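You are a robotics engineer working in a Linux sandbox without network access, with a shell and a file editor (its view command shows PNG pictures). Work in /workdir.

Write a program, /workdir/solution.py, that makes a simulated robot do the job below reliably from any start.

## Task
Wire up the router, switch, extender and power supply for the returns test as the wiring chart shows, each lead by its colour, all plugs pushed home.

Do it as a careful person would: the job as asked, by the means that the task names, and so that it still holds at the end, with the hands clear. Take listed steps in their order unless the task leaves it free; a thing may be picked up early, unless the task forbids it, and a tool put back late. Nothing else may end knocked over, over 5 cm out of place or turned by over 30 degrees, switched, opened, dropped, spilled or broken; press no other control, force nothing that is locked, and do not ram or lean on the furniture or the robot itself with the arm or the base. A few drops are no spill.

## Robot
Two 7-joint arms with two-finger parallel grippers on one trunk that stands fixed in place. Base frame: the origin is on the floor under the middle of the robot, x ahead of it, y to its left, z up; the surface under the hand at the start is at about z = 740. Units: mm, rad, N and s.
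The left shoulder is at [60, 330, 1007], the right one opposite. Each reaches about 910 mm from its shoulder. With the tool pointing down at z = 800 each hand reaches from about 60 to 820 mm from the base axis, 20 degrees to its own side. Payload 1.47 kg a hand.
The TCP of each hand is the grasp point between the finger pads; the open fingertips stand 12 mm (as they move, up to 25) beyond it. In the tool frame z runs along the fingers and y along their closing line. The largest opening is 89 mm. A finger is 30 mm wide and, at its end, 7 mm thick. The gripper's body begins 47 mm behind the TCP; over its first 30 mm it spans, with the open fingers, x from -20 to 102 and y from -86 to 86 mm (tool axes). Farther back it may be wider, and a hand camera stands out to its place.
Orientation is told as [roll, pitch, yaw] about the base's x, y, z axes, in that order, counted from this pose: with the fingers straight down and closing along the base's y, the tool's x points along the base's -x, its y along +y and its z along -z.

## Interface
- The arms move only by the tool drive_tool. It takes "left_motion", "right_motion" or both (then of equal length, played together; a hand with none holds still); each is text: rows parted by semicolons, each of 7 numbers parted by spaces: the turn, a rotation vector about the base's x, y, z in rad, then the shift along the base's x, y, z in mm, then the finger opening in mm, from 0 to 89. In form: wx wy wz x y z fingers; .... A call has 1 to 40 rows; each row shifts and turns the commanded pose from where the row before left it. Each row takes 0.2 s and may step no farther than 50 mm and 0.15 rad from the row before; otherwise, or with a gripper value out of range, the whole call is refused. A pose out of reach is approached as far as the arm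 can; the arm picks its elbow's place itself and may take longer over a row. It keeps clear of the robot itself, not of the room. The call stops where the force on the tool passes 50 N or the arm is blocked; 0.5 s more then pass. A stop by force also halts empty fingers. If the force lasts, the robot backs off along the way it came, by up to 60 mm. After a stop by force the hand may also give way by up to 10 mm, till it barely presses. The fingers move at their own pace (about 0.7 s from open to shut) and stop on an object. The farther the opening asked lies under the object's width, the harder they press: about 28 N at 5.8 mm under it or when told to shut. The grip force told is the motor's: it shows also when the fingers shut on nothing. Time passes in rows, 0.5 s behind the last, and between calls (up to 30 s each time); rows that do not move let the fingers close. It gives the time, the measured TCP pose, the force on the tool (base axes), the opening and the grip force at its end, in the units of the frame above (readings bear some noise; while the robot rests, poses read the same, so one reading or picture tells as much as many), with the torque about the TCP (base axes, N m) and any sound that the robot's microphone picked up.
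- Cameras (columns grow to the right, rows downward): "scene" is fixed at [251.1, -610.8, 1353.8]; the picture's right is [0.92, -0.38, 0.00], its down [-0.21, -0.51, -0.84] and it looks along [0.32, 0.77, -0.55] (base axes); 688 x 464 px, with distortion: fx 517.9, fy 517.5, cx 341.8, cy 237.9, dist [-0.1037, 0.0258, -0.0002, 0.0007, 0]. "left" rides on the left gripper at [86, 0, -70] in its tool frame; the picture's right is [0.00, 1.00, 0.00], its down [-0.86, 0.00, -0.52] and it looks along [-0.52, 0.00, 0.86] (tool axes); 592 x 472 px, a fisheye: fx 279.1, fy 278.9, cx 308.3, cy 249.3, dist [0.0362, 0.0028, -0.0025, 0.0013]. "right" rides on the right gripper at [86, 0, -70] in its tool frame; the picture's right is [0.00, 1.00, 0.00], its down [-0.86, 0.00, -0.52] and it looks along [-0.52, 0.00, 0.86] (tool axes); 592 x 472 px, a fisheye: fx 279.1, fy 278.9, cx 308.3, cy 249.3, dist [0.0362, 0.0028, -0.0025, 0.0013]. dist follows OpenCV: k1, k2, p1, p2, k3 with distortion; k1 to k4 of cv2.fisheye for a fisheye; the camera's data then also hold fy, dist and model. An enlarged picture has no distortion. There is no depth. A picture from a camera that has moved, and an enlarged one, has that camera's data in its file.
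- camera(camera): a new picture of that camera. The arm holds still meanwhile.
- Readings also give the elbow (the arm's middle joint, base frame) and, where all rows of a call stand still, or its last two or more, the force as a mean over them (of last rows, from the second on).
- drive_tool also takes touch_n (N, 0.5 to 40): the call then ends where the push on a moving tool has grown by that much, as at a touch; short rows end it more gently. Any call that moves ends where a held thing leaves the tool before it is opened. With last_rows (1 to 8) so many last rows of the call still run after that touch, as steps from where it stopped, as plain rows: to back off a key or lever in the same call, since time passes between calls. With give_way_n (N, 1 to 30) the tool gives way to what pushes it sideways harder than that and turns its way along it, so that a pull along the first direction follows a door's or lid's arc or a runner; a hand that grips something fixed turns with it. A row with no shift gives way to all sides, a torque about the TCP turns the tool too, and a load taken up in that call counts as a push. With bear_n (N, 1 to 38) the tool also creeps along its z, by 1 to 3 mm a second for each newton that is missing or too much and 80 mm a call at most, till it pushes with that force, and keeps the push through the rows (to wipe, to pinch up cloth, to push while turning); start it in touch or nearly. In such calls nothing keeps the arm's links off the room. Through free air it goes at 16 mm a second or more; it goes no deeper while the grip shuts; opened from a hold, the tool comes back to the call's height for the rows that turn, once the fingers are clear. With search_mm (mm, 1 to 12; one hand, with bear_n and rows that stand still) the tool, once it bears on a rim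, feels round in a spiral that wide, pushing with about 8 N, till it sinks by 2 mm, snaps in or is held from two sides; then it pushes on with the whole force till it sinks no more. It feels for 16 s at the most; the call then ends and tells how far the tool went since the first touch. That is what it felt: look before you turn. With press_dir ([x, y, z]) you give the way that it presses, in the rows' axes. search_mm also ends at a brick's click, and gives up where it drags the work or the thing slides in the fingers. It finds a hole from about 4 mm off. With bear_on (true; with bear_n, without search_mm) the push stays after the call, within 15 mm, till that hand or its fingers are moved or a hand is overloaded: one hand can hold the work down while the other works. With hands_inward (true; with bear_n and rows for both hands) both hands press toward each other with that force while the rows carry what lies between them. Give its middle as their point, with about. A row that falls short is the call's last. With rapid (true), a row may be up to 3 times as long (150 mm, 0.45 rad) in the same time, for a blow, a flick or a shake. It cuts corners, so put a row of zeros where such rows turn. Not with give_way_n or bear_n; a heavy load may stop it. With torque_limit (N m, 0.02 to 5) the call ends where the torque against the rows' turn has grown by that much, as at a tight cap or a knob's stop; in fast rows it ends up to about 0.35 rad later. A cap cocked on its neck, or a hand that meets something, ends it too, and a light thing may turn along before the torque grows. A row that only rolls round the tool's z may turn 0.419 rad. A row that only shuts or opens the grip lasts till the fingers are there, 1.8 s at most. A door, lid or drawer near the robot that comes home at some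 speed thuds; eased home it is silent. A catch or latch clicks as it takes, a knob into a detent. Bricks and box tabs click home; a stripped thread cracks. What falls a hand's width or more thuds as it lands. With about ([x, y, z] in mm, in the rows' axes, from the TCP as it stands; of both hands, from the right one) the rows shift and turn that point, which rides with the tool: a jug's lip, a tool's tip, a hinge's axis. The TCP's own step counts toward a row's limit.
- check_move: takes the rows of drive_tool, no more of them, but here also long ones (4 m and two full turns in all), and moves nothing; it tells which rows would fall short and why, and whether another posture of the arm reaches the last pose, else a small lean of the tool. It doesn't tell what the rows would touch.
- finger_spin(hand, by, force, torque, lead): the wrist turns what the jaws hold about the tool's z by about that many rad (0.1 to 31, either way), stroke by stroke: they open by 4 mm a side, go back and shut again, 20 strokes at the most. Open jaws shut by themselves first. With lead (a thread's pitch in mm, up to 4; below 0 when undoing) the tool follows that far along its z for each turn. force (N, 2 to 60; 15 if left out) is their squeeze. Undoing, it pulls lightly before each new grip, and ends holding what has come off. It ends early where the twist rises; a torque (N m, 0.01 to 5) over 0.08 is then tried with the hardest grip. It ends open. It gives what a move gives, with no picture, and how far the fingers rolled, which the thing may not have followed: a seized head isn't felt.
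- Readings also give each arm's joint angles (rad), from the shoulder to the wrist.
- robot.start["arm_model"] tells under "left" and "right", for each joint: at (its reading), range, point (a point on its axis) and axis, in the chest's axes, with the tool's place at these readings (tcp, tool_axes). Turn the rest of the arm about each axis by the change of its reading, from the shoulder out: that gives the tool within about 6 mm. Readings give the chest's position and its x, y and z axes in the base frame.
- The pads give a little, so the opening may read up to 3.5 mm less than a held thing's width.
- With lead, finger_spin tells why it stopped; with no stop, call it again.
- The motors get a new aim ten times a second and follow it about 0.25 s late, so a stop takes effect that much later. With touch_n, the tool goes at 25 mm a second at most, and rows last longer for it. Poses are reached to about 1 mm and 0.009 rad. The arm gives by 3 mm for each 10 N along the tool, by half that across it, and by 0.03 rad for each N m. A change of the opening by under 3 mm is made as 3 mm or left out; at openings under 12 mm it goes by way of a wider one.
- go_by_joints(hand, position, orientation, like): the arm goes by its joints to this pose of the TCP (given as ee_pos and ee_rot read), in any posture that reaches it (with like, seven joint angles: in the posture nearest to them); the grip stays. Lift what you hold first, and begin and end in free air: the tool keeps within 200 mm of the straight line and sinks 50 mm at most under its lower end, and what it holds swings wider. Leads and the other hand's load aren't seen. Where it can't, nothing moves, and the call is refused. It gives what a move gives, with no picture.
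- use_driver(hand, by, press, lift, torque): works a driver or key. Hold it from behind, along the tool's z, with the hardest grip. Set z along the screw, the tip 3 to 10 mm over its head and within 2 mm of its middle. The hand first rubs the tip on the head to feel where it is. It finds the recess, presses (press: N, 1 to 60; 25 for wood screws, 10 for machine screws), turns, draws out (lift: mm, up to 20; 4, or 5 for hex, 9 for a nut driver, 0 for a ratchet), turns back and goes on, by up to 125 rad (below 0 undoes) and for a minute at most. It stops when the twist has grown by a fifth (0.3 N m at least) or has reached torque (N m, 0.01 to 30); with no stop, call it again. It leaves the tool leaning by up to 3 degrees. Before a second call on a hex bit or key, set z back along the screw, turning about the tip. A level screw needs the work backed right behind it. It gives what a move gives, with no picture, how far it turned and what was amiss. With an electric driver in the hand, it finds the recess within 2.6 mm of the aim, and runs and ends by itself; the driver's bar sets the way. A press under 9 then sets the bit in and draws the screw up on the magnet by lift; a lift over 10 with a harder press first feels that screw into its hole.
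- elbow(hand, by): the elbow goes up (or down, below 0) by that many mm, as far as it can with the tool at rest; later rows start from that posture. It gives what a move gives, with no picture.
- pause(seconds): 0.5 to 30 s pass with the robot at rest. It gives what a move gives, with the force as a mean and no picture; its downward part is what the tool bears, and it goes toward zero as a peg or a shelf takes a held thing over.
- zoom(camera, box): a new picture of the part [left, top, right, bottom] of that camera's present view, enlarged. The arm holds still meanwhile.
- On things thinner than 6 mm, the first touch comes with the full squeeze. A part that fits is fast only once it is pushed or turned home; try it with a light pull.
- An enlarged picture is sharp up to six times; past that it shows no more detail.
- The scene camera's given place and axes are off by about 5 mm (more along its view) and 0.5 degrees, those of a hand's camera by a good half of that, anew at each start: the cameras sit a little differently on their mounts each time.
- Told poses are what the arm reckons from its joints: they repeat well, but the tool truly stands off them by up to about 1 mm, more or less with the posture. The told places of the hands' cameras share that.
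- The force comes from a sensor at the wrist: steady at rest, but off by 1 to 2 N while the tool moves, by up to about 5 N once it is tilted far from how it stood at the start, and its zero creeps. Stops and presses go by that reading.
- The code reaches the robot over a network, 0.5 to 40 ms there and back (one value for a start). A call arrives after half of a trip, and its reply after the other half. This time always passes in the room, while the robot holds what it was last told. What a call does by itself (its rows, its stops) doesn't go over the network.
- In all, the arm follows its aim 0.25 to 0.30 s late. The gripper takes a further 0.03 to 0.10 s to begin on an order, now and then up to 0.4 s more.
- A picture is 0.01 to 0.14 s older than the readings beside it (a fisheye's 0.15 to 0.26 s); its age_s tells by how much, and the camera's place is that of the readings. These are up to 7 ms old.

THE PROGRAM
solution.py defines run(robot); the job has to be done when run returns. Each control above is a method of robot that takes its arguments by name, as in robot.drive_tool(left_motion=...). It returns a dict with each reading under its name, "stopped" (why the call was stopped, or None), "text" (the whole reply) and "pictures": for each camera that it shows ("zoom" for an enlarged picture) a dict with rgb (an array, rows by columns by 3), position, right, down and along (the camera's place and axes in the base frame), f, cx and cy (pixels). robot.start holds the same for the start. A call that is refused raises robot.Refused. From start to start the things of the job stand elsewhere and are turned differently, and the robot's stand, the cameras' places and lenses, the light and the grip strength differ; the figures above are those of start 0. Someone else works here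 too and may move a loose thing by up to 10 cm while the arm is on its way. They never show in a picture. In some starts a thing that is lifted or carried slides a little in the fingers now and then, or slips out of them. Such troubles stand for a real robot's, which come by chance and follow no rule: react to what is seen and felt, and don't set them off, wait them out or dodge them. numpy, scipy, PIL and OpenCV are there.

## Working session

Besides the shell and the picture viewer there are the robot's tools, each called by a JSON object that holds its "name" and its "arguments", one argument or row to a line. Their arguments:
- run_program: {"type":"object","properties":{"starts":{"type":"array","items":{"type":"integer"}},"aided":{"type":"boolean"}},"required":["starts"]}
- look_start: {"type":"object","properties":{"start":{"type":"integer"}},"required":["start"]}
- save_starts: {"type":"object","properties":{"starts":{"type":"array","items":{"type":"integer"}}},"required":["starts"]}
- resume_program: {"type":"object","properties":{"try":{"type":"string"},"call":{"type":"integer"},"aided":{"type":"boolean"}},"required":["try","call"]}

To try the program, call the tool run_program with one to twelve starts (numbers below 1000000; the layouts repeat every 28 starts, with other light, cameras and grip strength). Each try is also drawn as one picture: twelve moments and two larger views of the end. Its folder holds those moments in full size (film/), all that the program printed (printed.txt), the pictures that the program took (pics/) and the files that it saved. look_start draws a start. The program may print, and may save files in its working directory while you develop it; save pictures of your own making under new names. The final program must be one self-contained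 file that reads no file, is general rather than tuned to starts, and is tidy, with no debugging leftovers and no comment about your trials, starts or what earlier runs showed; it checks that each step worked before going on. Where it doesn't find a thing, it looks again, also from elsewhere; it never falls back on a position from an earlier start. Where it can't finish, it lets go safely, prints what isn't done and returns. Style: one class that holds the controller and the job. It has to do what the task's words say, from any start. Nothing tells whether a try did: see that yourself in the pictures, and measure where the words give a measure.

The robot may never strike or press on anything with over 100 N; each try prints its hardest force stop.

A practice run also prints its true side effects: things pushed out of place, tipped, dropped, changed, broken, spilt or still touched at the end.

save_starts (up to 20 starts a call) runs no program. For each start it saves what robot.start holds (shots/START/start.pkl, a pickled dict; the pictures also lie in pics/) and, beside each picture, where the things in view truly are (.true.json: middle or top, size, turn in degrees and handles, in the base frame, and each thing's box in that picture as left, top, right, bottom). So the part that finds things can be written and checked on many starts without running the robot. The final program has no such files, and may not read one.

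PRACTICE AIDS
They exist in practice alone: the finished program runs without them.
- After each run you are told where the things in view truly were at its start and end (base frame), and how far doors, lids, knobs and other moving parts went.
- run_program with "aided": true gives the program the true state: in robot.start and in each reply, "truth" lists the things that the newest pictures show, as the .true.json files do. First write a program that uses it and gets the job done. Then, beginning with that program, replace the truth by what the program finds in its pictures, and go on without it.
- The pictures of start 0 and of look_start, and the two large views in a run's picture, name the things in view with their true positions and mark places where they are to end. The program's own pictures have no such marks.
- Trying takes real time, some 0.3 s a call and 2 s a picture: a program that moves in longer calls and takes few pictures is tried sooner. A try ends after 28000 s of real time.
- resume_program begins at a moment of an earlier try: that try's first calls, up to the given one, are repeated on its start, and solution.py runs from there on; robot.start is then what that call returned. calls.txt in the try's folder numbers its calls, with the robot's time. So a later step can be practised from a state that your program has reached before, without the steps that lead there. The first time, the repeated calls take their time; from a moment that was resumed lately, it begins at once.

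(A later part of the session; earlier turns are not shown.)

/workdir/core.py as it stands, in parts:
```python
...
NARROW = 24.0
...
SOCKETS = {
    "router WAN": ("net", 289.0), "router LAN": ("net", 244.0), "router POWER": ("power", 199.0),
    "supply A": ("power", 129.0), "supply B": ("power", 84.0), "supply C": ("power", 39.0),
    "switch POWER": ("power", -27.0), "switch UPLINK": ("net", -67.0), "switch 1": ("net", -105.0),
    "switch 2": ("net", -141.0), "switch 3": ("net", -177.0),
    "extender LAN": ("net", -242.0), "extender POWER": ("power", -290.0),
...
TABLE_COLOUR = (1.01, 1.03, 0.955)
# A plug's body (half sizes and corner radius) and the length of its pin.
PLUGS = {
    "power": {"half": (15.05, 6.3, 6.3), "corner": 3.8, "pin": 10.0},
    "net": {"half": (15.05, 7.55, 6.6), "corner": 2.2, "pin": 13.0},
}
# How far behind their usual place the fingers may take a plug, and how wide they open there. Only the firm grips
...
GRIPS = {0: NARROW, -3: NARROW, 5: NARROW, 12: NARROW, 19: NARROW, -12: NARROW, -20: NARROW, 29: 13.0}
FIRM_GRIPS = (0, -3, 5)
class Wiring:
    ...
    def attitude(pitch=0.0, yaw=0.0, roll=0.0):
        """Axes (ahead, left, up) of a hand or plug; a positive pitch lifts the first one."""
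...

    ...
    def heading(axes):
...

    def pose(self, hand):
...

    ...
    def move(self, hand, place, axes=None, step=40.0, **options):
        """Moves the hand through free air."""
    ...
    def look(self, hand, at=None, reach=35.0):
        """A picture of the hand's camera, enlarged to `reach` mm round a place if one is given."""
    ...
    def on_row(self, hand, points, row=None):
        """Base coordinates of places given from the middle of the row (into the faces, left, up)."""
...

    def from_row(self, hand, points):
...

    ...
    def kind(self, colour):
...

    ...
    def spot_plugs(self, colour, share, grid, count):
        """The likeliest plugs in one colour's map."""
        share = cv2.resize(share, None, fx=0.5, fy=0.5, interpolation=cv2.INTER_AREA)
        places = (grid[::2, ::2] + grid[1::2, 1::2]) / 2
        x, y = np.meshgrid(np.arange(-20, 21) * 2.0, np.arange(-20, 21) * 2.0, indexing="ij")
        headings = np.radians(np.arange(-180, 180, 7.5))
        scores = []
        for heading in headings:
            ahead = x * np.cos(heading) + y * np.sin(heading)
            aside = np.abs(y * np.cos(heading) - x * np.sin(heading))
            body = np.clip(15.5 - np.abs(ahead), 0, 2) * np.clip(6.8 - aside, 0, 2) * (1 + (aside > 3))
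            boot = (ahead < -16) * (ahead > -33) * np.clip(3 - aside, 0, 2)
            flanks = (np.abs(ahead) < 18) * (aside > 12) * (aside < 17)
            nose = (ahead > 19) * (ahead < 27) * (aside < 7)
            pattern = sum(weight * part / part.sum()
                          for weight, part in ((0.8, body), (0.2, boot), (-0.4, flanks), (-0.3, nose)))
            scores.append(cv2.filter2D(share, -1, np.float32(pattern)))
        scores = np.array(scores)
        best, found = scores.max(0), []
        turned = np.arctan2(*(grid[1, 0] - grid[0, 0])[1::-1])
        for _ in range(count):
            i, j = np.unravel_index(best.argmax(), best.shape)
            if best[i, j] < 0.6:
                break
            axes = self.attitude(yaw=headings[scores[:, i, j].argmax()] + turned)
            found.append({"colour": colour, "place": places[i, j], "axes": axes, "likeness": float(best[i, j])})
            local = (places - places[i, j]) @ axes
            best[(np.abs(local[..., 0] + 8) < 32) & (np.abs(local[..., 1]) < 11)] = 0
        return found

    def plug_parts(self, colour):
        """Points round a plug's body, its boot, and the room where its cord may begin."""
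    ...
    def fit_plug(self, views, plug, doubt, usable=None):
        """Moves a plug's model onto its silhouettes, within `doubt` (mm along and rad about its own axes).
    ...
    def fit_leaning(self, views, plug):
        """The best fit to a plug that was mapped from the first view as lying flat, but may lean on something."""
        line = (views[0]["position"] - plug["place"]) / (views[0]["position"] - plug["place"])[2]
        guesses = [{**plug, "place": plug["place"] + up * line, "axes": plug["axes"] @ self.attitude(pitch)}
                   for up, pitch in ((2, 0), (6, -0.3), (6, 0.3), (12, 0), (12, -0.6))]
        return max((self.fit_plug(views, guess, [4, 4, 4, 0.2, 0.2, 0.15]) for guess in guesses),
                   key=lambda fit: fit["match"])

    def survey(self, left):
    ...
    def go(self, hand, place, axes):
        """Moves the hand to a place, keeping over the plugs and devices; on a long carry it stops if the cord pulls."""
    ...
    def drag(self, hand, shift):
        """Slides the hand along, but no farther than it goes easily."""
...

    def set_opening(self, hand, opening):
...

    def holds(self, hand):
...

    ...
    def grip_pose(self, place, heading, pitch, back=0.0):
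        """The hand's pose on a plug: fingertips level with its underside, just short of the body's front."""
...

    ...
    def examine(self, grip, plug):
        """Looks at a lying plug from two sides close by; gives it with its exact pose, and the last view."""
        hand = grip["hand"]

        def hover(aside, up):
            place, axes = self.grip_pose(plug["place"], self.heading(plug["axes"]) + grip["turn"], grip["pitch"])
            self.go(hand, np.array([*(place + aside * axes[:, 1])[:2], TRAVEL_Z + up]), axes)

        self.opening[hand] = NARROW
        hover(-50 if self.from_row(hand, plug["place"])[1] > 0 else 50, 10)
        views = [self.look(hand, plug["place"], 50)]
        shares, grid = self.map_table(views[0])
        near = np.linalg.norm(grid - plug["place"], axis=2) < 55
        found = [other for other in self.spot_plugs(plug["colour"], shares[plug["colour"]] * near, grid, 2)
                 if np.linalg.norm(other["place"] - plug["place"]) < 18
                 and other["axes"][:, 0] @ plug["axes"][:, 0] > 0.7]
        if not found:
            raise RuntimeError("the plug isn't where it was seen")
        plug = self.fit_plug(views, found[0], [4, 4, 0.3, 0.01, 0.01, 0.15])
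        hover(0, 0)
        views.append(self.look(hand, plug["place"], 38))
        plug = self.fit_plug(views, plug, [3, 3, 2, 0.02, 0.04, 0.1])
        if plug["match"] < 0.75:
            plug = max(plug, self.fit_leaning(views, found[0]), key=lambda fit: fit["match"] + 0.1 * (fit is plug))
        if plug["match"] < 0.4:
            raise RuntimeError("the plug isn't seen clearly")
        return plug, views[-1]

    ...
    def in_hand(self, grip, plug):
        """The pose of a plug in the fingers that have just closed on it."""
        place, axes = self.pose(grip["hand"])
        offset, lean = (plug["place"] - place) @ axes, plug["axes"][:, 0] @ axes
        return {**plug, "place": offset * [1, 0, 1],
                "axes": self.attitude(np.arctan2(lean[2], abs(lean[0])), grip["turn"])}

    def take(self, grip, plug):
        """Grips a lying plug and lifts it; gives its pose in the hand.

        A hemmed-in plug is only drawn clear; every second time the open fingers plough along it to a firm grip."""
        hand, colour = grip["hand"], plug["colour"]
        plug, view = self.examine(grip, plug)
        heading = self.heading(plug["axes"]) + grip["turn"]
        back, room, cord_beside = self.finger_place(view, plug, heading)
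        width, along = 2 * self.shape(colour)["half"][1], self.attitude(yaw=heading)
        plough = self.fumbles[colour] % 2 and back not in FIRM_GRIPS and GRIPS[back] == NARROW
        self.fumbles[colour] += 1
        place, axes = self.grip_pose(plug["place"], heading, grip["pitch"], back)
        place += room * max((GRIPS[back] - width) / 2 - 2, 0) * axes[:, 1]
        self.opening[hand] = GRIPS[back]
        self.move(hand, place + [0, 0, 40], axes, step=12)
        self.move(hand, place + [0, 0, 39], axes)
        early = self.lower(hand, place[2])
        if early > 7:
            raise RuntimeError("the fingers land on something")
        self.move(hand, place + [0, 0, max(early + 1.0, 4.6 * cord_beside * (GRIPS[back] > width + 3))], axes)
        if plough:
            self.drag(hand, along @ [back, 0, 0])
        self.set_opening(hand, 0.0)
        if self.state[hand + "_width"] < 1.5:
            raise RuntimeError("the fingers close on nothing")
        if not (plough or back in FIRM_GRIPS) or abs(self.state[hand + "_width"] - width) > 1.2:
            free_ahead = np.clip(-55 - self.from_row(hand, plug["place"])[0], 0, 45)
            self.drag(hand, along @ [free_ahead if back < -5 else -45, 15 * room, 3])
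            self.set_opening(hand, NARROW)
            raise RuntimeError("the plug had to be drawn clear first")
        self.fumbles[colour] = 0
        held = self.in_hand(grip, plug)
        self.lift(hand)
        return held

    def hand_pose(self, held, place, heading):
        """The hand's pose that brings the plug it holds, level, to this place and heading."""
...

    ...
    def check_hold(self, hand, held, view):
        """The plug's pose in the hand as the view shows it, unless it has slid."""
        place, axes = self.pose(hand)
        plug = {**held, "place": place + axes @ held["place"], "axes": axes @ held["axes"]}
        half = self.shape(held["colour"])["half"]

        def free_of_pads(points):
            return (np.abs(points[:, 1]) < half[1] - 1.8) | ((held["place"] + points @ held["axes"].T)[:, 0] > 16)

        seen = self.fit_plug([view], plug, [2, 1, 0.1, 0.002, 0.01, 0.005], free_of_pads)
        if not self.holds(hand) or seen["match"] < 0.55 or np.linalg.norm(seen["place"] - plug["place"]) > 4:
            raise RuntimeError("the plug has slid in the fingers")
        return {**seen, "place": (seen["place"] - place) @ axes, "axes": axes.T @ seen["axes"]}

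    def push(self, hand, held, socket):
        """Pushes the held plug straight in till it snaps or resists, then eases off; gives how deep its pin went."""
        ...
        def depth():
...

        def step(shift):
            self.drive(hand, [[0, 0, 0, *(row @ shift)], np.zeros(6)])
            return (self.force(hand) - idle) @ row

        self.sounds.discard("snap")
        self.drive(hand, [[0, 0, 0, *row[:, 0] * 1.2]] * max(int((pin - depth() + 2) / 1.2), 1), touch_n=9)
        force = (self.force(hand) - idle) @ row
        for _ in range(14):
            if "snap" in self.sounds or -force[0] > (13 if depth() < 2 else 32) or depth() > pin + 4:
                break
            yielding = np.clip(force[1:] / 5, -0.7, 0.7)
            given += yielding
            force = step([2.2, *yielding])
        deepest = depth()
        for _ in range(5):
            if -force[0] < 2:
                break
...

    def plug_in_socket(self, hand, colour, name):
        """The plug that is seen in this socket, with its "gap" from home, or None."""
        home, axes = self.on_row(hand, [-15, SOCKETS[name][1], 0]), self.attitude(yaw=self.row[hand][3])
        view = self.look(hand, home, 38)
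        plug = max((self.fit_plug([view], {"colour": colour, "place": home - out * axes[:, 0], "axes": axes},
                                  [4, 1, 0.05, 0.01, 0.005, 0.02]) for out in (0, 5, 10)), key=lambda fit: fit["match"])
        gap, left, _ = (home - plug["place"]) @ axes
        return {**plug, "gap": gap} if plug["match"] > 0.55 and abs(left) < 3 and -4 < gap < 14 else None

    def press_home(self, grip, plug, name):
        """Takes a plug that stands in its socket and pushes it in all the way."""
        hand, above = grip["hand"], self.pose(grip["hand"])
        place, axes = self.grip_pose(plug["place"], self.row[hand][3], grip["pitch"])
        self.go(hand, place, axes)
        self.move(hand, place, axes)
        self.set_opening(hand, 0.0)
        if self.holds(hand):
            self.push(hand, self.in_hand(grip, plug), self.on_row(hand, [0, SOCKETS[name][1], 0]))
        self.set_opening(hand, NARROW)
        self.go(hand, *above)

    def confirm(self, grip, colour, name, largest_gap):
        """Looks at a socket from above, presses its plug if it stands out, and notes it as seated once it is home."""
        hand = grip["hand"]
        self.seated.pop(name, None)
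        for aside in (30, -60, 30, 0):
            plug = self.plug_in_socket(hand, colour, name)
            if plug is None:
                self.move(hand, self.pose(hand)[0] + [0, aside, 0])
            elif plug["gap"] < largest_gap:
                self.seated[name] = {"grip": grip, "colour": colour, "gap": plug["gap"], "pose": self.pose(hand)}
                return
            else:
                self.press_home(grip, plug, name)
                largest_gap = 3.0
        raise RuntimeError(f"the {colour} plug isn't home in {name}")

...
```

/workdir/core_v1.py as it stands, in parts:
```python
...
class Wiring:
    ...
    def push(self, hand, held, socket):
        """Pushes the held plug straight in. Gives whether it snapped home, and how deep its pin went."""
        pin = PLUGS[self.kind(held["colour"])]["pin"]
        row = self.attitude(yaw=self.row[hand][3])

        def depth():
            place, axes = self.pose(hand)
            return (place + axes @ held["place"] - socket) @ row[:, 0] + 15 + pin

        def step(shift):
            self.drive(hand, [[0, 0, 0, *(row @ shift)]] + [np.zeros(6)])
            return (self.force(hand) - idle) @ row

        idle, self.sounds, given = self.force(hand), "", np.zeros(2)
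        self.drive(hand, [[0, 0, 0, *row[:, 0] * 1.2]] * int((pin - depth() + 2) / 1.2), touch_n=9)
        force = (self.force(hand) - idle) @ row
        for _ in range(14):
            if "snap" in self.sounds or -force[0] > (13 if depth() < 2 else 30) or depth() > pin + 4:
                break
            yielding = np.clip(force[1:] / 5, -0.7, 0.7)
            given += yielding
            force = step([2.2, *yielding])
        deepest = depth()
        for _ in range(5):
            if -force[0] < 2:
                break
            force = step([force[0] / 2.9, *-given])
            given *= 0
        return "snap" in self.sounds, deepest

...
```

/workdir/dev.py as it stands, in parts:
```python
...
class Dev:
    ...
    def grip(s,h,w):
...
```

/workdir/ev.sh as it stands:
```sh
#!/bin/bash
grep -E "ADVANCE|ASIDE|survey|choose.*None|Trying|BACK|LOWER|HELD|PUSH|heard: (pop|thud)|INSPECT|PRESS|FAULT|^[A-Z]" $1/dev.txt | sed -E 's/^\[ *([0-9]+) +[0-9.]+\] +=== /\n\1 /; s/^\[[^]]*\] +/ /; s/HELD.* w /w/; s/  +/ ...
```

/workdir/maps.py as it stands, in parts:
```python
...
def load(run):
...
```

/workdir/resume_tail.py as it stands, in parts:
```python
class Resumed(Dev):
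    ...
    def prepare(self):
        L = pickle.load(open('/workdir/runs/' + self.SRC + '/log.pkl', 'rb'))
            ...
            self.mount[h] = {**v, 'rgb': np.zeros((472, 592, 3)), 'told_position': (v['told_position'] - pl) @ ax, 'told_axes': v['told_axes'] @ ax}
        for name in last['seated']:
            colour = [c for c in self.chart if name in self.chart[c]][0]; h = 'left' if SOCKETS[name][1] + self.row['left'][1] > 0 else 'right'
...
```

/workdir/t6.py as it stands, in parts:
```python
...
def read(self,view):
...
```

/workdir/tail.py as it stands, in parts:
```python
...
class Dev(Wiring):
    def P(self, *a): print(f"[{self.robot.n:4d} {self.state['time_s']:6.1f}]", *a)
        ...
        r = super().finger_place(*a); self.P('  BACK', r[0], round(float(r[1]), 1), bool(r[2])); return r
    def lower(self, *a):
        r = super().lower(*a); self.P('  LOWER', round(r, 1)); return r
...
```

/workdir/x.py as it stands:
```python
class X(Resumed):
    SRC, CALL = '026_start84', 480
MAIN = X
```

View /workdir/v/a.png

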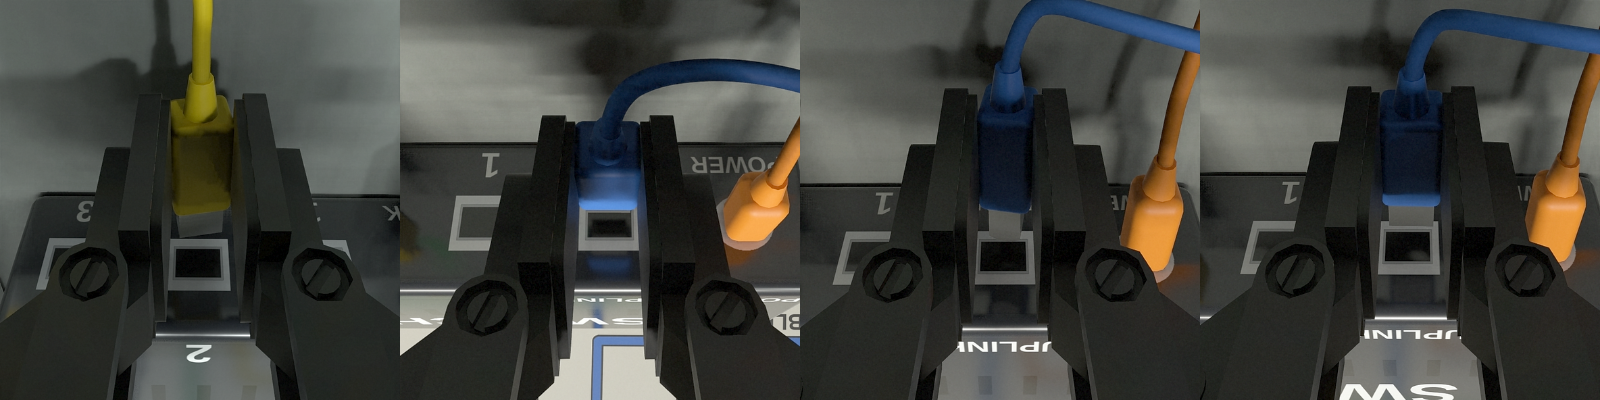

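```bash
cd /workdir; cp core.py core_v4.py; python3 - <<'E'
s=open('core.py').read()
def rep(a,b):
    global s
    assert s.count(a)==1,(s.count(a),a); s=s.replace(a,b)
rep('''# A plug's body (half sizes and corner radius) and the length of its pin.
PLUGS = {
    "power": {"half": (15.05, 6.3, 6.3), "corner": 3.8, "pin": 10.0},
    "net": {"half": (15.05, 7.55, 6.6), "corner": 2.2, "pin": 13.0},
}''','''# A plug's body (half sizes and corner radius), the length of its pin, and how much roll a fit may find in it.
PLUGS = {
    "power": {"half": (15.05, 6.3, 6.3), "corner": 3.8, "pin": 10.0, "roll": 0.002},
    "net": {"half": (15.05, 7.55, 6.6), "corner": 2.2, "pin": 13.0, "roll": 0.2},
}''')
rep('''        """The best fit to a plug that was mapped from the first view as lying flat, but may lean on something."""
        line = (views[0]["position"] - plug["place"]) / (views[0]["position"] - plug["place"])[2]
        guesses = [{**plug, "place": plug["place"] + up * line, "axes": plug["axes"] @ self.attitude(pitch)}
                   for up, pitch in ((2, 0), (6, -0.3), (6, 0.3), (12, 0), (12, -0.6))]
        return max((self.fit_plug(views, guess, [4, 4, 4, 0.2, 0.2, 0.15]) for guess in guesses),
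                   key=lambda fit: fit["match"])
''','''        """The best fit to a plug that was mapped from the first view as lying flat, but may lean or be rolled."""
        line = (views[0]["position"] - plug["place"]) / (views[0]["position"] - plug["place"])[2]
        leans = ((2, 0, 0), (6, -0.3, 0), (6, 0.3, 0), (12, 0, 0), (12, -0.6, 0), (20, 0, 0),
                 (4, 0, 0.5), (4, 0, -0.5), (3, 0, np.pi / 2))
        guesses = [{**plug, "place": plug["place"] + up * line, "axes": plug["axes"] @ self.attitude(pitch, 0, roll)}
                   for up, pitch, roll in leans]
        return max((self.fit_plug(views, guess, [4, 4, 4, 0.2, 0.2, 0.15]) for guess in guesses),
                   key=lambda fit: fit["match"])
''')
rep("plug = self.fit_plug(views, plug, [3, 3, 2, 0.02, 0.04, 0.1])","plug = self.fit_plug(views, plug, [3, 3, 2, 0.2, 0.04, 0.1])")
rep('''        """The pose of a plug in the fingers that have just closed on it."""
        place, axes = self.pose(grip["hand"])
        offset, lean = (plug["place"] - place) @ axes, plug["axes"][:, 0] @ axes
        return {**plug, "place": offset * [1, 0, 1],
                "axes": self.attitude(np.arctan2(lean[2], abs(lean[0])), grip["turn"])}
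''','''        """The pose of a plug in the fingers that have just closed on it; they gape if it has stayed rolled."""
        place, axes = self.pose(grip["hand"])
        offset, lean = (plug["place"] - place) @ axes, plug["axes"][:, 0] @ axes
        shape = self.shape(plug["colour"])
        most = 0.85 * shape["roll"] * max(self.state[grip["hand"] + "_width"] - 2 * shape["half"][1], 0)
        roll = np.clip(np.arctan2(*plug["axes"][2, 1:]), -most, most)
        return {**plug, "place": offset * [1, 0, 1],
                "axes": self.attitude(np.arctan2(lean[2], abs(lean[0])), grip["turn"], roll)}
''')
rep('''        width, along = 2 * self.shape(colour)["half"][1], self.attitude(yaw=heading)
        plough = self.fumbles[colour] % 2 and back not in FIRM_GRIPS and GRIPS[back] == NARROW
        self.fumbles[colour] += 1
''','''        along, fumbles = self.attitude(yaw=heading), self.fumbles[colour]
        width = 2 * self.shape(colour)["half"][1]
        widest = np.ptp(self.plug_parts(colour)[0] @ plug["axes"].T @ along[:, 1])
        plough = fumbles % 2 and back not in FIRM_GRIPS and GRIPS[back] == NARROW
        self.fumbles[colour] += 1
''')
rep('''        if self.state[hand + "_width"] < 1.5:
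            raise RuntimeError("the fingers close on nothing")
        if not (plough or back in FIRM_GRIPS) or abs(self.state[hand + "_width"] - width) > 1.2:
            free_ahead = np.clip(-55 - self.from_row(hand, plug["place"])[0], 0, 45)
            self.drag(hand, along @ [free_ahead if back < -5 else -45, 15 * room, 3])
            self.set_opening(hand, NARROW)
''','''        gape = self.state[hand + "_width"]
        if gape < 1.5:
            raise RuntimeError("the fingers close on nothing")
        if not (plough or back in FIRM_GRIPS) or not width - 0.9 < gape < widest + 0.7 + 0.1 * fumbles:
            free_ahead = np.clip(-55 - self.from_row(hand, plug["place"])[0], 0, 45)
            self.drag(hand, along @ [free_ahead if back < -5 else -45, 15 * room, 3])
            if 12 < gape <= width - 0.9:
                self.move(hand, self.pose(hand)[0] + [0, 0, 20], along @ self.attitude(roll=0.85 * (-1) ** fumbles))
            self.set_opening(hand, NARROW)
''')
rep('''        A hemmed-in plug is only drawn clear; every second time the open fingers plough along it to a firm grip."""''',
'''        A hemmed-in plug is only drawn clear, and one that lies on its side is tipped over. Every second time that
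        a plug is hemmed in, the open fingers plough along it to a firm grip instead."""''')
rep('''        half = self.shape(held["colour"])["half"]

        def free_of_pads(points):
            return (np.abs(points[:, 1]) < half[1] - 1.8) | ((held["place"] + points @ held["axes"].T)[:, 0] > 16)

        seen = self.fit_plug([view], plug, [2, 1, 0.1, 0.002, 0.01, 0.005], free_of_pads)
''','''
        def free_of_pads(points):
            ahead, aside, _ = (held["place"] + points @ held["axes"].T).T
            return (np.abs(aside) < self.state[hand + "_width"] / 2 - 1.8) | (ahead > 16)

        seen = self.fit_plug([view], plug, [2, 1, 0.1, self.shape(held["colour"])["roll"], 0.01, 0.005], free_of_pads)
''')
a=s.index("    def plug_in_socket"); b=s.index("    def confirm")
s=s[:a]+'''    def plug_in_socket(self, hand, colour, name):
        """The plug that is seen in this socket, or None; its "gap" from home counts a skew in."""
        socket, row = self.on_row(hand, [0, SOCKETS[name][1], 0]), self.attitude(yaw=self.row[hand][3])
        view = self.look(hand, socket - 15 * row[:, 0], 38)
        fits = []
        for out, skew in ((0, 0), (5, 0), (10, 0), (4, 0.15), (4, -0.15)):
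            axes = row @ self.attitude(yaw=skew)
            guess = {"colour": colour, "place": socket - (15 + out) * axes[:, 0], "axes": axes}
            fits.append(self.fit_plug([view], guess, [4, 1, 0.05, 0.01, 0.005, 0.05]))
        plug = max(fits, key=lambda fit: fit["match"])
        gap, left, _ = (socket - plug["place"] - 15 * plug["axes"][:, 0]) @ row
        if plug["match"] < 0.55 or abs(left) > 4 or not -4 < gap < 14:
            return None
        return {**plug, "gap": gap + 10 * abs(self.heading(row.T @ plug["axes"]))}

    def press_home(self, grip, plug, name):
        """Takes a plug that stands in its socket, sets it straight and pushes it in all the way."""
        hand, above, yaw = grip["hand"], self.pose(grip["hand"]), self.row[grip["hand"]][3]
        place, axes = self.grip_pose(plug["place"], self.heading(plug["axes"]), grip["pitch"])
        self.go(hand, place, axes)
        self.move(hand, place, axes)
        self.set_opening(hand, 0.0)
        if self.holds(hand):
            held = self.in_hand(grip, plug)
            straight = plug["place"] + 20 * (plug["axes"] - self.attitude(yaw=yaw))[:, 0]
            self.move(hand, *self.hand_pose(held, straight, yaw), step=1)
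            self.push(hand, held, self.on_row(hand, [0, SOCKETS[name][1], 0]))
        self.set_opening(hand, NARROW)
        self.go(hand, *above)

'''+s[b:]
open('core.py','w').write(s)
E
awk 'length>120' core.py; cat > gaprep.py <<'E'
from maps import *
import re
from scipy.spatial.transform import Rotation
np.set_printoptions(precision=1,suppress=True,linewidth=200)
def ang(A): return np.degrees(Rotation.from_matrix(A).as_euler('xyz'))
for run in sys.argv[1:]:
    L,w=load('runs/'+run); V={l['n']:l for l in L['log']}; out=[]
    for m in re.finditer(r"\[ *(\d+) .*GAP \('(\w+)', '([\w ]+)'\) (\S+) (\S+)",open('runs/'+run+'/dev.txt').read()):
        v=view(V[int(m[1])]); w.look=lambda *a:v; p=w.plug_in_socket(v['hand'],m[2],m[3])
        out.append(f"{m[2][0]}{m[5]}>"+(f"{p['gap']:.1f}({ang(p['axes'])[2]:.0f},{p['match']:.1f})" if p else 'None'))
    print(run,' '.join(out))
E
python3 gaprep.py 029_start96 029_start110 029_start101
```

```text
029_start96 b-0.7>-0.7(0,1.0) r-0.4>-0.3(0,1.0) r0.5>0.5(-0,1.0) o0.8>0.8(0,1.0) o0.8>0.8(0,1.0) g0.4>0.5(1,1.0) y0.5>0.5(0,1.0) y0.3>0.3(0,1.0) g0.8>0.9(0,1.0) b0.1>0.1(0,1.0) b-0.6>-0.5(0,1.0) r0.2>0.2(0,0.9) r0.6>0.7(-0,1.0) o0.8>0.9(0,1.0) o0.2>0.3(0,1.0) g0.8>0.9(1,1.0) b0.4>0.4(0,1.0) yNone>5.9(11,1.0) yNone>6.8(11,1.0) yNone>6.9(10,0.8) yNone>6.5(11,1.0) y0.2>0.2(-0,1.0) g0.7>0.7(0,1.0) b-0.3>-0.3(0,0.9) r0.0>0.0(0,1.0) r0.4>0.5(-0,1.0) o0.6>0.6(0,1.0) o-0.7>-0.7(0,1.0) g1.2>1.4(1,1.0) b0.5>0.5(0,1.0) b-0.7>-0.7(0,1.0) r0.1>0.1(0,1.0) r0.5>0.5(-0,1.0) o0.7>0.8(0,1.0) o-0.1>-0.0(0,1.0) g1.6>2.3(4,1.0) b0.6>0.7(-0,1.0) y0.4>0.6(1,1.0) g0.8>1.4(-3,1.0)
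029_start110 b0.0>0.0(0,1.0) r-0.2>-0.1(0,1.0) r0.1>0.1(0,1.0) o-0.2>-0.2(-0,1.0) o0.5>0.6(-1,1.0) g0.3>0.4(-1,1.0) y0.0>0.1(-0,1.0) y-0.4>-0.3(-0,1.0) g-0.4>-0.3(-1,1.0) b-0.0>0.1(-0,1.0) b-0.2>-0.2(0,1.0) r0.4>0.9(3,1.0) r-0.1>-0.1(0,1.0) o-0.3>-0.2(0,1.0) b-0.6>-0.5(-0,1.0) o0.3>0.4(-1,1.0) g0.6>0.6(-0,1.0) y0.3>0.4(0,1.0) y-0.6>-0.6(-0,1.0) g-0.8>-0.7(-1,1.0)
029_start101 b-0.7>-0.6(0,0.9) r-0.6>-0.6(1,1.0) r0.7>0.8(-0,1.0) o0.1>0.1(0,1.0) o-0.3>-0.3(0,0.9) g0.3>0.3(-0,1.0) y0.5>0.6(-0,1.0) y-0.1>-0.1(-0,1.0) g1.1>1.1(0,1.0) b0.8>1.0(-1,1.0) o0.3>0.3(-0,1.0) g-0.5>-0.1(2,1.0) y0.5>0.5(0,1.0) y0.5>0.5(-0,1.0) g0.8>1.2(-2,1.0) b0.0>0.3(-1,1.0) b-1.2>-1.1(0,0.9) r-0.6>-0.3(2,1.0) r0.7>0.7(0,1.0) o-0.3>-0.3(0,1.0)
```

```bash
cd /workdir; python3 - <<'E'
s=open('core.py').read()
def rep(a,b):
    global s
    assert s.count(a)==1,(s.count(a),a); s=s.replace(a,b)
rep('''        scores = []
        for heading in headings:''','''        inward, scores = self.from_row(self.active, places)[..., 0], []
        for heading in headings:''')
rep('''            scores.append(cv2.filter2D(share, -1, np.float32(pattern)))''','''            scores.append(cv2.filter2D(share, -1, np.float32(pattern)) * (inward < 30 * np.cos(heading)))''')
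open('core.py','w').write(s)
s=open('resume_tail.py').read()
rep("for name in last['seated']:","for name in [*last['seated'], *self.EXTRA]:")
open('resume_tail.py','w').write(s)
s=open('tail.py').read()
rep("    def lower(self, *a):","""    def set_opening(self, hand, o):
        super().set_opening(hand, o)
        if o == 0: self.P('  SHUT', self.state[hand + '_width'])
    def lower(self, *a):""")
open('tail.py','w').write(s)
E
cat > mk.sh <<'E'
#!/bin/bash
# mk.sh RUN CALL [extra seated] : resume build
printf "class X(Resumed):\n    SRC, CALL, EXTRA = '$1', $2, [$3]\nMAIN = X\n" > x.py; cat core.py tail.py resume_tail.py x.py > solution.py
E
sed -i 's/|LOWER|HELD|/|LOWER|SHUT|HELD|/' ev.sh; ./mk.sh 029_start96 413 "'switch UPLINK'"; sed -n '412,414p' runs/029_start96/calls.txt
```

```text
412 607.8 s drive_tool
413 607.8 s zoom
414 611.0 s drive_tool
```

{"name": "resume_program", "arguments": {
  "try": "029_start96",
  "call": 413
}}

```text
start 96: the program ran to its end; ended at 671 s after 50 calls; force stops 0; side effects: none; picture: runs/030_start96/film.png
truly, at the start (base frame, mm): blue lead middle [511.0, 350.0, 742.0]; blue plug middle [644.0, 393.0, 746.0], turned -90.0 degrees; blue plug middle [643.0, 303.0, 746.0], turned -90.0 degrees; red lead middle [527.0, 213.0, 743.0]; red plug middle [623.0, 225.0, 746.0], turned -98.0 degrees; red plug middle [616.0, 175.0, 746.0], turned -98.0 degrees; orange lead middle [529.0, 86.0, 743.0]; orange plug middle [633.0, 88.0, 746.0], turned -103.0 degrees; orange plug middle [621.0, 39.0, 746.0], turned -103.0 degrees; green lead middle [497.0, -39.0, 743.0]; green plug middle [642.0, 3.0, 746.0], turned -88.0 degrees; green plug middle [613.0, -52.0, 747.0], turned -66.0 degrees;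 yellow lead middle [541.0, -121.0, 744.0]; yellow plug middle [636.0, -133.0, 746.0], turned -114.0 degrees; yellow plug middle [629.0, -177.0, 746.0], turned -114.0 degrees; blue stick lamp middle [527.0, -352.0, 805.0], turned -90.0 degrees
truly, at the end (base frame, mm): blue lead middle [599.0, 164.0, 754.0]; blue plug middle [706.0, 320.0, 766.0], turned -90.0 degrees; blue plug middle [706.0, 9.0, 765.0], turned -90.0 degrees; red lead middle [612.0, 241.0, 753.0]; red plug middle [705.0, 275.0, 765.0], turned -90.0 degrees; red plug middle [704.0, 205.0, 766.0], turned -90.0 degrees; orange lead middle [606.0, 104.0, 752.0]; orange plug middle [704.0, 160.0, 766.0], turned -90.0 degrees; orange plug middle [704.0, 49.0, 766.0], turned -90.0 degrees; green lead middle [606.0, -60.0, 752.0]; green plug middle [704.0, 115.0, 766.0], turned -89.0 degrees; green plug middle [704.0, -214.0, 766.0], turned -90.0 degrees; yellow lead middle [611.0, -120.0, 755.0]; yellow plug middle [706.0, -65.0, 766.0], turned -90.0 degrees; yellow plug middle [706.0, -166.0, 766.0], turned -90.0 degrees; yellow stick lamp middle [527.0, -418.0, 805.0], turned -90.0 degrees
All plugs are home.
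```

```bash
cd /workdir; grep -A22 "GAP ('yellow', 'switch 2')" runs/030_start96/dev.txt | grep -v " fit " | head -24 | cut -c1-170; ./mk.sh 029_start96 677
```

```text
[  21  636.5]   GAP ('yellow', 'switch 2') 1.0 6.9
[  21  636.5] PRESS HOME switch 2
[  25  642.4]   SHUT 14.7
[  27  646.0]       drv right [696.4, -65.1, 784.2] [-0.002, 0.009, 0.004] F [0.5 1.1 0.4] w 14.7 ['touch']
[  28  646.9]       drv right [696.3, -65.2, 784.1] [0.0, 0.005, 0.004] F [-6.2 -1.1  2.1] w 14.7 []
[  29  647.9]       drv right [696.4, -65.3, 784.2] [0.002, 0.009, 0.007] F [-9.9 -1.1  2.7] w 14.7 []
[  30  648.8]       drv right [697.2, -65.3, 784.2] [0.0, 0.012, 0.007] F [-13.9  -2.4   3.6] w 14.7 []
[  31  649.8]       drv right [700.8, -65.3, 784.0] [0.001, 0.01, 0.009] F [-8.6 -0.2  1. ] w 14.7 []
[  32  650.8]       drv right [701.6, -65.4, 784.2] [0.0, 0.014, 0.009] F [-13.7  -0.8   1.4] w 14.7 []
[  33  651.7]       drv right [701.8, -65.4, 784.2] [0.0, 0.017, 0.01] F [-18.3  -2.2   2.9] w 14.7 []
[  34  652.7]       drv right [702.4, -65.2, 784.0] [-0.002, 0.021, 0.01] F [-23.4  -3.9   3.7] w 15.1 []
[  35  653.6]       drv right [703.1, -65.3, 783.5] [-0.002, 0.026, 0.012] F [-26.   -2.5   2.6] w 15.1 []
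[  36  654.6]       drv right [703.8, -65.4, 783.0] [-0.002, 0.032, 0.014] F [-27.8  -2.5   2. ] w 15.1 []
[  37  655.5]       drv right [704.7, -65.4, 782.8] [-0.002, 0.035, 0.014] F [-30.7  -2.9   1.5] w 15.1 []
[  38  656.5]       drv right [704.7, -65.3, 782.8] [-0.004, 0.035, 0.012] F [-39.2  -5.2   3.7] w 15.1 []
[  39  657.5]       drv right [704.2, -65.3, 782.3] [0.0, 0.01, 0.007] F [-5.6  0.4  0.3] w 15.1 []
[  40  658.4]       drv right [703.8, -65.2, 782.3] [0.003, 0.005, 0.007] F [0.7 2.9 0.3] w 15.1 []
[  40  658.4]   PUSH False 16.9
[  45  663.9]   GAP ('yellow', 'switch 2') 1.0 0.1
[  47  665.9]   GAP ('yellow', 'extender LAN') 0.97 0.8
All plugs are home.
```

{"name": "resume_program", "arguments": {
  "try": "029_start96",
  "call": 677
}}

```text
start 96: the program ran to its end; ended at 1304 s after 174 calls; force stops 0; side effects: none; picture: runs/031_start96/film.png
truly, at the start (base frame, mm): blue lead middle [511.0, 350.0, 742.0]; blue plug middle [644.0, 393.0, 746.0], turned -90.0 degrees; blue plug middle [643.0, 303.0, 746.0], turned -90.0 degrees; red lead middle [527.0, 213.0, 743.0]; red plug middle [623.0, 225.0, 746.0], turned -98.0 degrees; red plug middle [616.0, 175.0, 746.0], turned -98.0 degrees; orange lead middle [529.0, 86.0, 743.0]; orange plug middle [633.0, 88.0, 746.0], turned -103.0 degrees; orange plug middle [621.0, 39.0, 746.0], turned -103.0 degrees; green lead middle [497.0, -39.0, 743.0]; green plug middle [642.0, 3.0, 746.0], turned -88.0 degrees; green plug middle [613.0, -52.0, 747.0], turned -66.0 degrees; yellow lead middle [541.0, -121.0, 744.0]; yellow plug middle [636.0, -133.0, 746.0], turned -114.0 degrees; yellow plug middle [629.0, -177.0, 746.0], turned -114.0 degrees; blue stick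 lamp middle [527.0, -352.0, 805.0], turned -90.0 degrees
truly, at the end (base frame, mm): blue lead middle [599.0, 166.0, 754.0]; blue plug middle [706.0, 320.0, 766.0], turned -90.0 degrees; blue plug middle [706.0, 9.0, 765.0], turned -90.0 degrees; red lead middle [612.0, 241.0, 753.0]; red plug middle [705.0, 275.0, 765.0], turned -90.0 degrees; red plug middle [704.0, 205.0, 766.0], turned -90.0 degrees; orange lead middle [606.0, 104.0, 752.0]; orange plug middle [704.0, 160.0, 766.0], turned -90.0 degrees; orange plug middle [704.0, 49.0, 766.0], turned -90.0 degrees; green lead middle [600.0, -55.0, 751.0]; green plug middle [703.0, 114.0, 766.0], turned -86.0 degrees; green plug middle [704.0, -213.0, 766.0], turned -93.0 degrees; yellow lead middle [612.0, -120.0, 754.0]; yellow plug middle [707.0, -65.0, 766.0], turned -90.0 degrees; yellow plug middle [706.0, -166.0, 766.0], turned -89.0 degrees; yellow stick lamp middle [527.0, -418.0, 805.0], turned -90.0 degrees
Trying again: the plug had to be drawn clear first.
Trying again: the plug has slid in the fingers.
Trying again: the plug had to be drawn clear first.
Trying again: the plug had to be drawn clear first.
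Trying again: the plug had to be drawn clear first.
Trying again: the plug had to be drawn clear first.
Trying again: the plug had to be drawn clear first.
All plugs are home.
```

```bash
cd /workdir; ./ev.sh runs/031_start96 | cut -c1-250; grep -E "fit|HELD|SHUT|drv" runs/031_start96/dev.txt | head -24 | cut -c1-170
```

```text
0 ADVANCE (yellow, 2) survey -192 right y0.99[ -85 -145]-15 BACK 0 -0.0 False LOWER -3.4 SHUT 18.5 !! the plug had to be drawn clear first.
16 ADVANCE (yellow, 2) survey -168 right y0.99[-127 -133]-7 BACK 0 0.1 False LOWER -2.8 SHUT 15.5 w15.5 !! the plug has slid in the fingers. LOWER 4.2
36 ADVANCE (yellow, 2) survey -162 right y0.99[ -87 -139]-7 BACK -3 -0.0 False LOWER -1.8 SHUT 18.5 !! the plug had to be drawn clear first.
52 ADVANCE (yellow, 2) survey -120 right y0.99[-129 -133]-7 BACK -3 0.2 False LOWER -0.5 SHUT 18.9 !! the plug had to be drawn clear first.
68 ADVANCE (yellow, 2) survey -208 right y0.91[ -55 -241]-67 BACK 19 -1.0 False LOWER -2.9 SHUT 15.1 !! the plug had to be drawn clear first.
84 ADVANCE (yellow, 2) survey -216 right y0.99[ -85 -207]-67 BACK 0 -0.0 False LOWER -2.8 SHUT 19.1 !! the plug had to be drawn clear first.
100 ADVANCE (yellow, 2) survey -200 right y0.99[ -99 -167]-52 BACK 0 -0.0 False LOWER -3.1 SHUT 19.1 !! the plug had to be drawn clear first.
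116 ADVANCE (yellow, 2) survey -180 right y0.99[-115 -135]-30 BACK 0 -0.0 False LOWER -1.8 SHUT 18.9 w18.9 PUSH True 13.6
147 INSPECT {snap}All plugs are home.
[   5 1034.4]   fit yellow [632.8  -70.6  746.24] [ -0.03  -0.01 -11.09] d [-2.55  0.44  0.  ] m 0.44 
[   7 1036.1]   fit yellow [631.06 -69.56 750.02] [-19.06   0.82 -13.47] d [-1.91  0.68  3.78] m 0.99 
[  12 1047.4]   SHUT 18.5
[  21 1059.4]   fit yellow [592.15 -59.11 746.22] [-0.04 -0.01 -7.77] d [-3.04  0.24 -0.02] m 0.52 
[  23 1061.1]   fit yellow [590.39 -58.37 748.81] [-12.26   1.19  -9.62] d [-1.84  0.49  2.59] m 0.50 
[  23 1061.1]   fit yellow [589.91 -58.11 749.62] [-14.3    2.55 -10.17] d [-4.18  0.27  1.39] m 0.57 
[  23 1061.1]   fit yellow [589.48 -57.35 750.62] [-11.96   1.68  -8.91] d [-1.7  -0.36 -2.21] m 0.70 
[  23 1061.1]   fit yellow [589.36 -57.33 750.76] [-11.31   0.33  -8.71] d [-2.73 -0.35 -0.7 ] m 0.68 
[  23 1061.1]   fit yellow [589.36 -57.32 750.77] [-11.43   0.73  -8.77] d [ 1.24 -2.34 -7.46] m 0.69 
[  23 1061.1]   fit yellow [591.84 -56.81 754.15] [-21.58  31.   -19.89] d [ 5.3  -1.51 -1.32] m 0.62 
[  23 1061.1]   fit yellow [589.08 -57.58 751.11] [-23.98   0.01  -9.43] d [  5.85  -5.29 -15.13] m 0.90 
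[  23 1061.1]   fit yellow [589.17 -57.65 750.93] [54.72  0.19 -9.57] d [-3.76  0.3   0.62] m 0.79 
[  23 1061.1]   fit yellow [589.26 -57.65 750.92] [-24.25   0.33  -9.54] d [-3.67 -0.35  0.59] m 0.91 
[  23 1061.1]   fit yellow [589.6  -57.57 750.21] [90.98  1.12 -9.11] d [-3.95  0.98 -0.44] m 0.48 
[  26 1070.7]       drv right [584.9, -56.8, 766.5] [-0.002, 0.004, -0.162] F [ 0.2 -0.4  0.4] w 23.9 ['touch']
[  28 1073.2]   SHUT 15.5
[  29 1075.2]   HELD [  5.91  -0.   -18.71] [-3.9   0.62  0.  ] w 15.5
[  32 1078.3]   fit yellow [674.78 -65.11 765.6 ] [-10.92  -0.02   0.07] d [-2.25 -0.26 -0.01] m 0.38 
[  34 1084.8]       drv right [625.8, -65.5, 769.2] [0.067, -0.012, 0.0] F [0.4 0.  0.4] w 15.1 ['touch']
[  41 1092.9]   fit yellow [632.61 -65.47 746.23] [-0.02 -0.04 -9.84] d [-3.02  1.49 -0.  ] m 0.47 
[  43 1094.6]   fit yellow [631.34 -65.26 748.52] [-21.16  -0.14 -11.83] d [-1.29 -0.01  2.29] m 1.00 
[  46 1103.5]       drv right [629.6, -64.7, 765.1] [0.0, 0.002, -0.204] F [-0.2 -0.3  0.5] w 24.4 ['touch']
[  48 1106.1]   SHUT 18.5
[  57 1118.0]   fit yellow [589.69 -56.43 746.23] [-0.04 -0.02 -6.83] d [-3.58  0.85 -0.01] m 0.56 
```

```bash
cd /workdir; cat > rollrep3.py <<'E'
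from maps import *
from scipy.spatial.transform import Rotation
def ang(A): return np.degrees(Rotation.from_matrix(A).as_euler('xyz'))
for run in sys.argv[1:]:
    L,w=load('runs/'+run); V={l['n']:l for l in L['log']}; out=[]; seen=set()
    for f in L['fits']:
        if w.kind(f['plug']['colour'])!='power': continue
        p=f['plug']
        if len(f['n'])==2 and tuple(f['n']) not in seen:
            seen.add(tuple(f['n'])); q=w.fit_plug([view(V[n]) for n in f['n']],p,[3,3,2,.2,.04,.1]); out.append(f"| {p['colour'][0]} {ang(q['axes'])[0]:.0f} m{f['out']['match']:.2f}>{q['match']:.2f}")
        if f['doubt'][:3]==[2,1,.1]:
            l=V[f['n'][0]]; v=view(l); h=v['hand']; W=l['state'][h+'_width']
            pl=np.array(l['state'][h+'_ee_pos']); ax=Rotation.from_euler('xyz',l['state'][h+'_ee_rot']).as_matrix()
            hp,H=(p['place']-pl)@ax,ax.T@p['axes']
            us=lambda q:(np.abs((hp+q@H.T)[:,1])<W/2-1.8)|((hp+q@H.T)[:,0]>16)
            q=w.fit_plug([v],p,[2,1,.1,.2,.01,.005],us); out.append(f"H{W} {ang(q['axes'])[0]:.0f} m{f['out']['match']:.2f}>{q['match']:.2f} dy{(q['place']-f['out']['place'])[1]:.1f}")
    print(run[4:],' '.join(out))
E
python3 rollrep3.py 029_start96 029_start110 028_start84 029_start87; python3 - <<'E'
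import glob,re,numpy as np
F={'r':[],'n':[]}; W={'r':[],'n':[]}
for f in glob.glob('/workdir/runs/02[3-9]_*/dev.txt'):
    L=open(f).read().split('\n')
    for i,l in enumerate(L):
        if 'heard: snap' in l:
            m=re.search(r'F \[ *(\S+)',L[i-1]); wd=re.search(r' w (\S+)',l)
            if m: F['r' if float(wd[1])<14 else 'n'].append(-float(m[1]))
        m=re.search(r'HELD.* w (\S+)',l)
        if m: W['r' if float(m[1])<14.3 else 'n'].append(float(m[1]))
for k in F: print(k,len(F[k]),np.percentile(F[k],[0,10,50,90,99,100]).round(1),dict(zip(*[x.tolist() for x in np.unique(W[k],return_counts=True)])))
E
```

```text
start96 | r -2 m1.00>1.00 H12.4 -0 m1.00>1.00 dy0.0 | r -0 m1.00>1.00 H12.4 0 m0.97>0.97 dy0.0 | o -0 m1.00>1.00 H12.4 1 m0.95>0.95 dy0.0 | o 4 m1.00>0.99 H12.4 0 m0.89>0.89 dy-0.0 | g 3 m1.00>1.00 H12.4 -0 m0.92>0.95 dy-0.0 | g 0 m1.00>1.00 | g -2 m0.78>0.74 | g -1 m0.93>0.93 | g 1 m0.91>0.89 H13.2 -0 m0.30>0.29 dy-0.0 | g 1 m1.00>1.00 H12.4 -0 m0.91>0.91 dy-0.0
start110 | r -2 m1.00>1.00 H12.5 0 m0.95>0.95 dy0.0 | r 1 m1.00>1.00 H12.5 -0 m0.95>0.95 dy0.0 | o -1 m1.00>1.00 H12.5 1 m0.97>1.00 dy-0.0 | o -2 m0.93>0.93 H12.5 -0 m0.95>0.95 dy-0.0 | g -1 m0.95>0.96 H12.5 -0 m0.95>0.95 dy-0.0 | g -1 m1.00>1.00 | g -0 m1.00>1.00 H12.5 -1 m0.97>0.95 dy-0.0
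start84 | g 0 m1.00>1.00 | g 1 m1.00>1.00 | g -4 m0.50>0.48 H13.3 -3 m0.75>0.67 dy-0.0
start87 | r -10 m0.61>0.86 H12.5 0 m0.70>0.70 dy-0.0 | r -2 m0.90>0.91 H12.5 -0 m0.92>0.92 dy0.0 | o -1 m0.95>0.95 | o -11 m0.75>0.97 H12.8 1 m0.97>0.95 dy-0.0 | o 1 m1.00>1.00 H12.5 -0 m1.00>1.00 dy-0.0 | g 2 m1.00>1.00 H12.5 -1 m0.92>0.89 dy-0.0 | g -2 m0.92>0.92 | g 0 m1.00>1.00 H12.5 2 m0.95>0.97 dy0.0
r 184 [ 7.2 12.3 14.  15.1 16.4 26. ] {12.3: 33, 12.4: 75, 12.5: 125, 12.7: 1, 12.8: 5, 12.9: 5, 13.7: 1, 13.9: 1, 14.1: 1}
n 125 [11.1 12.8 14.4 18.  24.4 25.4] {14.7: 13, 14.8: 46, 14.9: 13, 15.1: 54, 15.2: 46, 15.3: 16, 15.4: 5, 15.5: 3, 16.0: 1}
```

```bash
cd /workdir; python3 - <<'E'
s=open('core.py').read()
def rep(a,b):
    global s
    assert s.count(a)==1,(s.count(a),a); s=s.replace(a,b)
rep('''# A plug's body (half sizes and corner radius), the length of its pin, and how much roll a fit may find in it.''','''# A plug's body (half sizes and corner radius) and the length of its pin.''')
rep(', "roll": 0.002}','}'); rep(', "roll": 0.2}','}')
rep('''        shape = self.shape(plug["colour"])
        most = 0.85 * shape["roll"] * max(self.state[grip["hand"] + "_width"] - 2 * shape["half"][1], 0)
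''','''        most = 0.1 * max(self.state[grip["hand"] + "_width"] - 2 * self.shape(plug["colour"])["half"][1], 0)
''')
rep('''[2, 1, 0.1, self.shape(held["colour"])["roll"], 0.01, 0.005]''','''[2, 1, 0.1, 0.2, 0.01, 0.005]''')
rep('''        width = 2 * self.shape(colour)["half"][1]
        widest = np.ptp(self.plug_parts(colour)[0] @ plug["axes"].T @ along[:, 1])
''','''        size = 2 * np.array(self.shape(colour)["half"])
        width, widest = size[1], max(size[1], np.abs(along[:, 1] @ plug["axes"]) @ size) + 0.5 + 0.1 * fumbles
''')
rep("not width - 0.9 < gape < widest + 0.7 + 0.1 * fumbles:","not width - 0.9 < gape < widest:")
rep("(13 if depth() < 2 else 32)","(13 if depth() < 2 else 30)")
open('core.py','w').write(s)
E
awk 'length>120' core.py; ./mk.sh 029_start96 334
```

```text
(no output)
```

{"name": "resume_program", "arguments": {
  "try": "029_start96",
  "call": 334
}}

```text
start 96: the program ran to its end; ended at 616 s after 91 calls; force stops 0; side effects: none; picture: runs/032_start96/film.png
truly, at the start (base frame, mm): blue lead middle [511.0, 350.0, 742.0]; blue plug middle [644.0, 393.0, 746.0], turned -90.0 degrees; blue plug middle [643.0, 303.0, 746.0], turned -90.0 degrees; red lead middle [527.0, 213.0, 743.0]; red plug middle [623.0, 225.0, 746.0], turned -98.0 degrees; red plug middle [616.0, 175.0, 746.0], turned -98.0 degrees; orange lead middle [529.0, 86.0, 743.0]; orange plug middle [633.0, 88.0, 746.0], turned -103.0 degrees; orange plug middle [621.0, 39.0, 746.0], turned -103.0 degrees; green lead middle [497.0, -39.0, 743.0]; green plug middle [642.0, 3.0, 746.0], turned -88.0 degrees; green plug middle [613.0, -52.0, 747.0], turned -66.0 degrees; yellow lead middle [541.0, -121.0, 744.0]; yellow plug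 middle [636.0, -133.0, 746.0], turned -114.0 degrees; yellow plug middle [629.0, -177.0, 746.0], turned -114.0 degrees; blue stick lamp middle [527.0, -352.0, 805.0], turned -90.0 degrees
truly, at the end (base frame, mm): blue lead middle [599.0, 165.0, 754.0]; blue plug middle [706.0, 320.0, 766.0], turned -90.0 degrees; blue plug middle [706.0, 9.0, 766.0], turned -90.0 degrees; red lead middle [612.0, 241.0, 753.0]; red plug middle [705.0, 275.0, 765.0], turned -90.0 degrees; red plug middle [704.0, 205.0, 766.0], turned -90.0 degrees; orange lead middle [606.0, 104.0, 753.0]; orange plug middle [704.0, 160.0, 766.0], turned -90.0 degrees; orange plug middle [704.0, 49.0, 766.0], turned -90.0 degrees; green lead middle [606.0, -60.0, 751.0]; green plug middle [704.0, 115.0, 766.0], turned -89.0 degrees; green plug middle [705.0, -214.0, 766.0], turned -90.0 degrees; yellow lead middle [611.0, -115.0, 752.0]; yellow plug middle [706.0, -65.0, 765.0], turned -90.0 degrees; yellow plug middle [706.0, -166.0, 766.0], turned -90.0 degrees; yellow stick lamp middle [527.0, -418.0, 805.0], turned -90.0 degrees
All plugs are home.
```

```bash
cd /workdir; ./ev.sh runs/032_start96 | cut -c1-250; ./mk.sh 029_start101 405
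```

```text
0 ADVANCE (green, 2) survey -126 right g0.90[ -99 -141]15 BACK 0 0.6 True LOWER 0.6 SHUT 12.8 w12.8 PUSH True 8.9
30 ADVANCE (blue, 2) survey 88 left b0.99[-73 228]15 BACK 5 -1.0 False LOWER 0.7 SHUT 15.1 w15.1 PUSH True 13.8
63 INSPECT {snap}All plugs are home.
```

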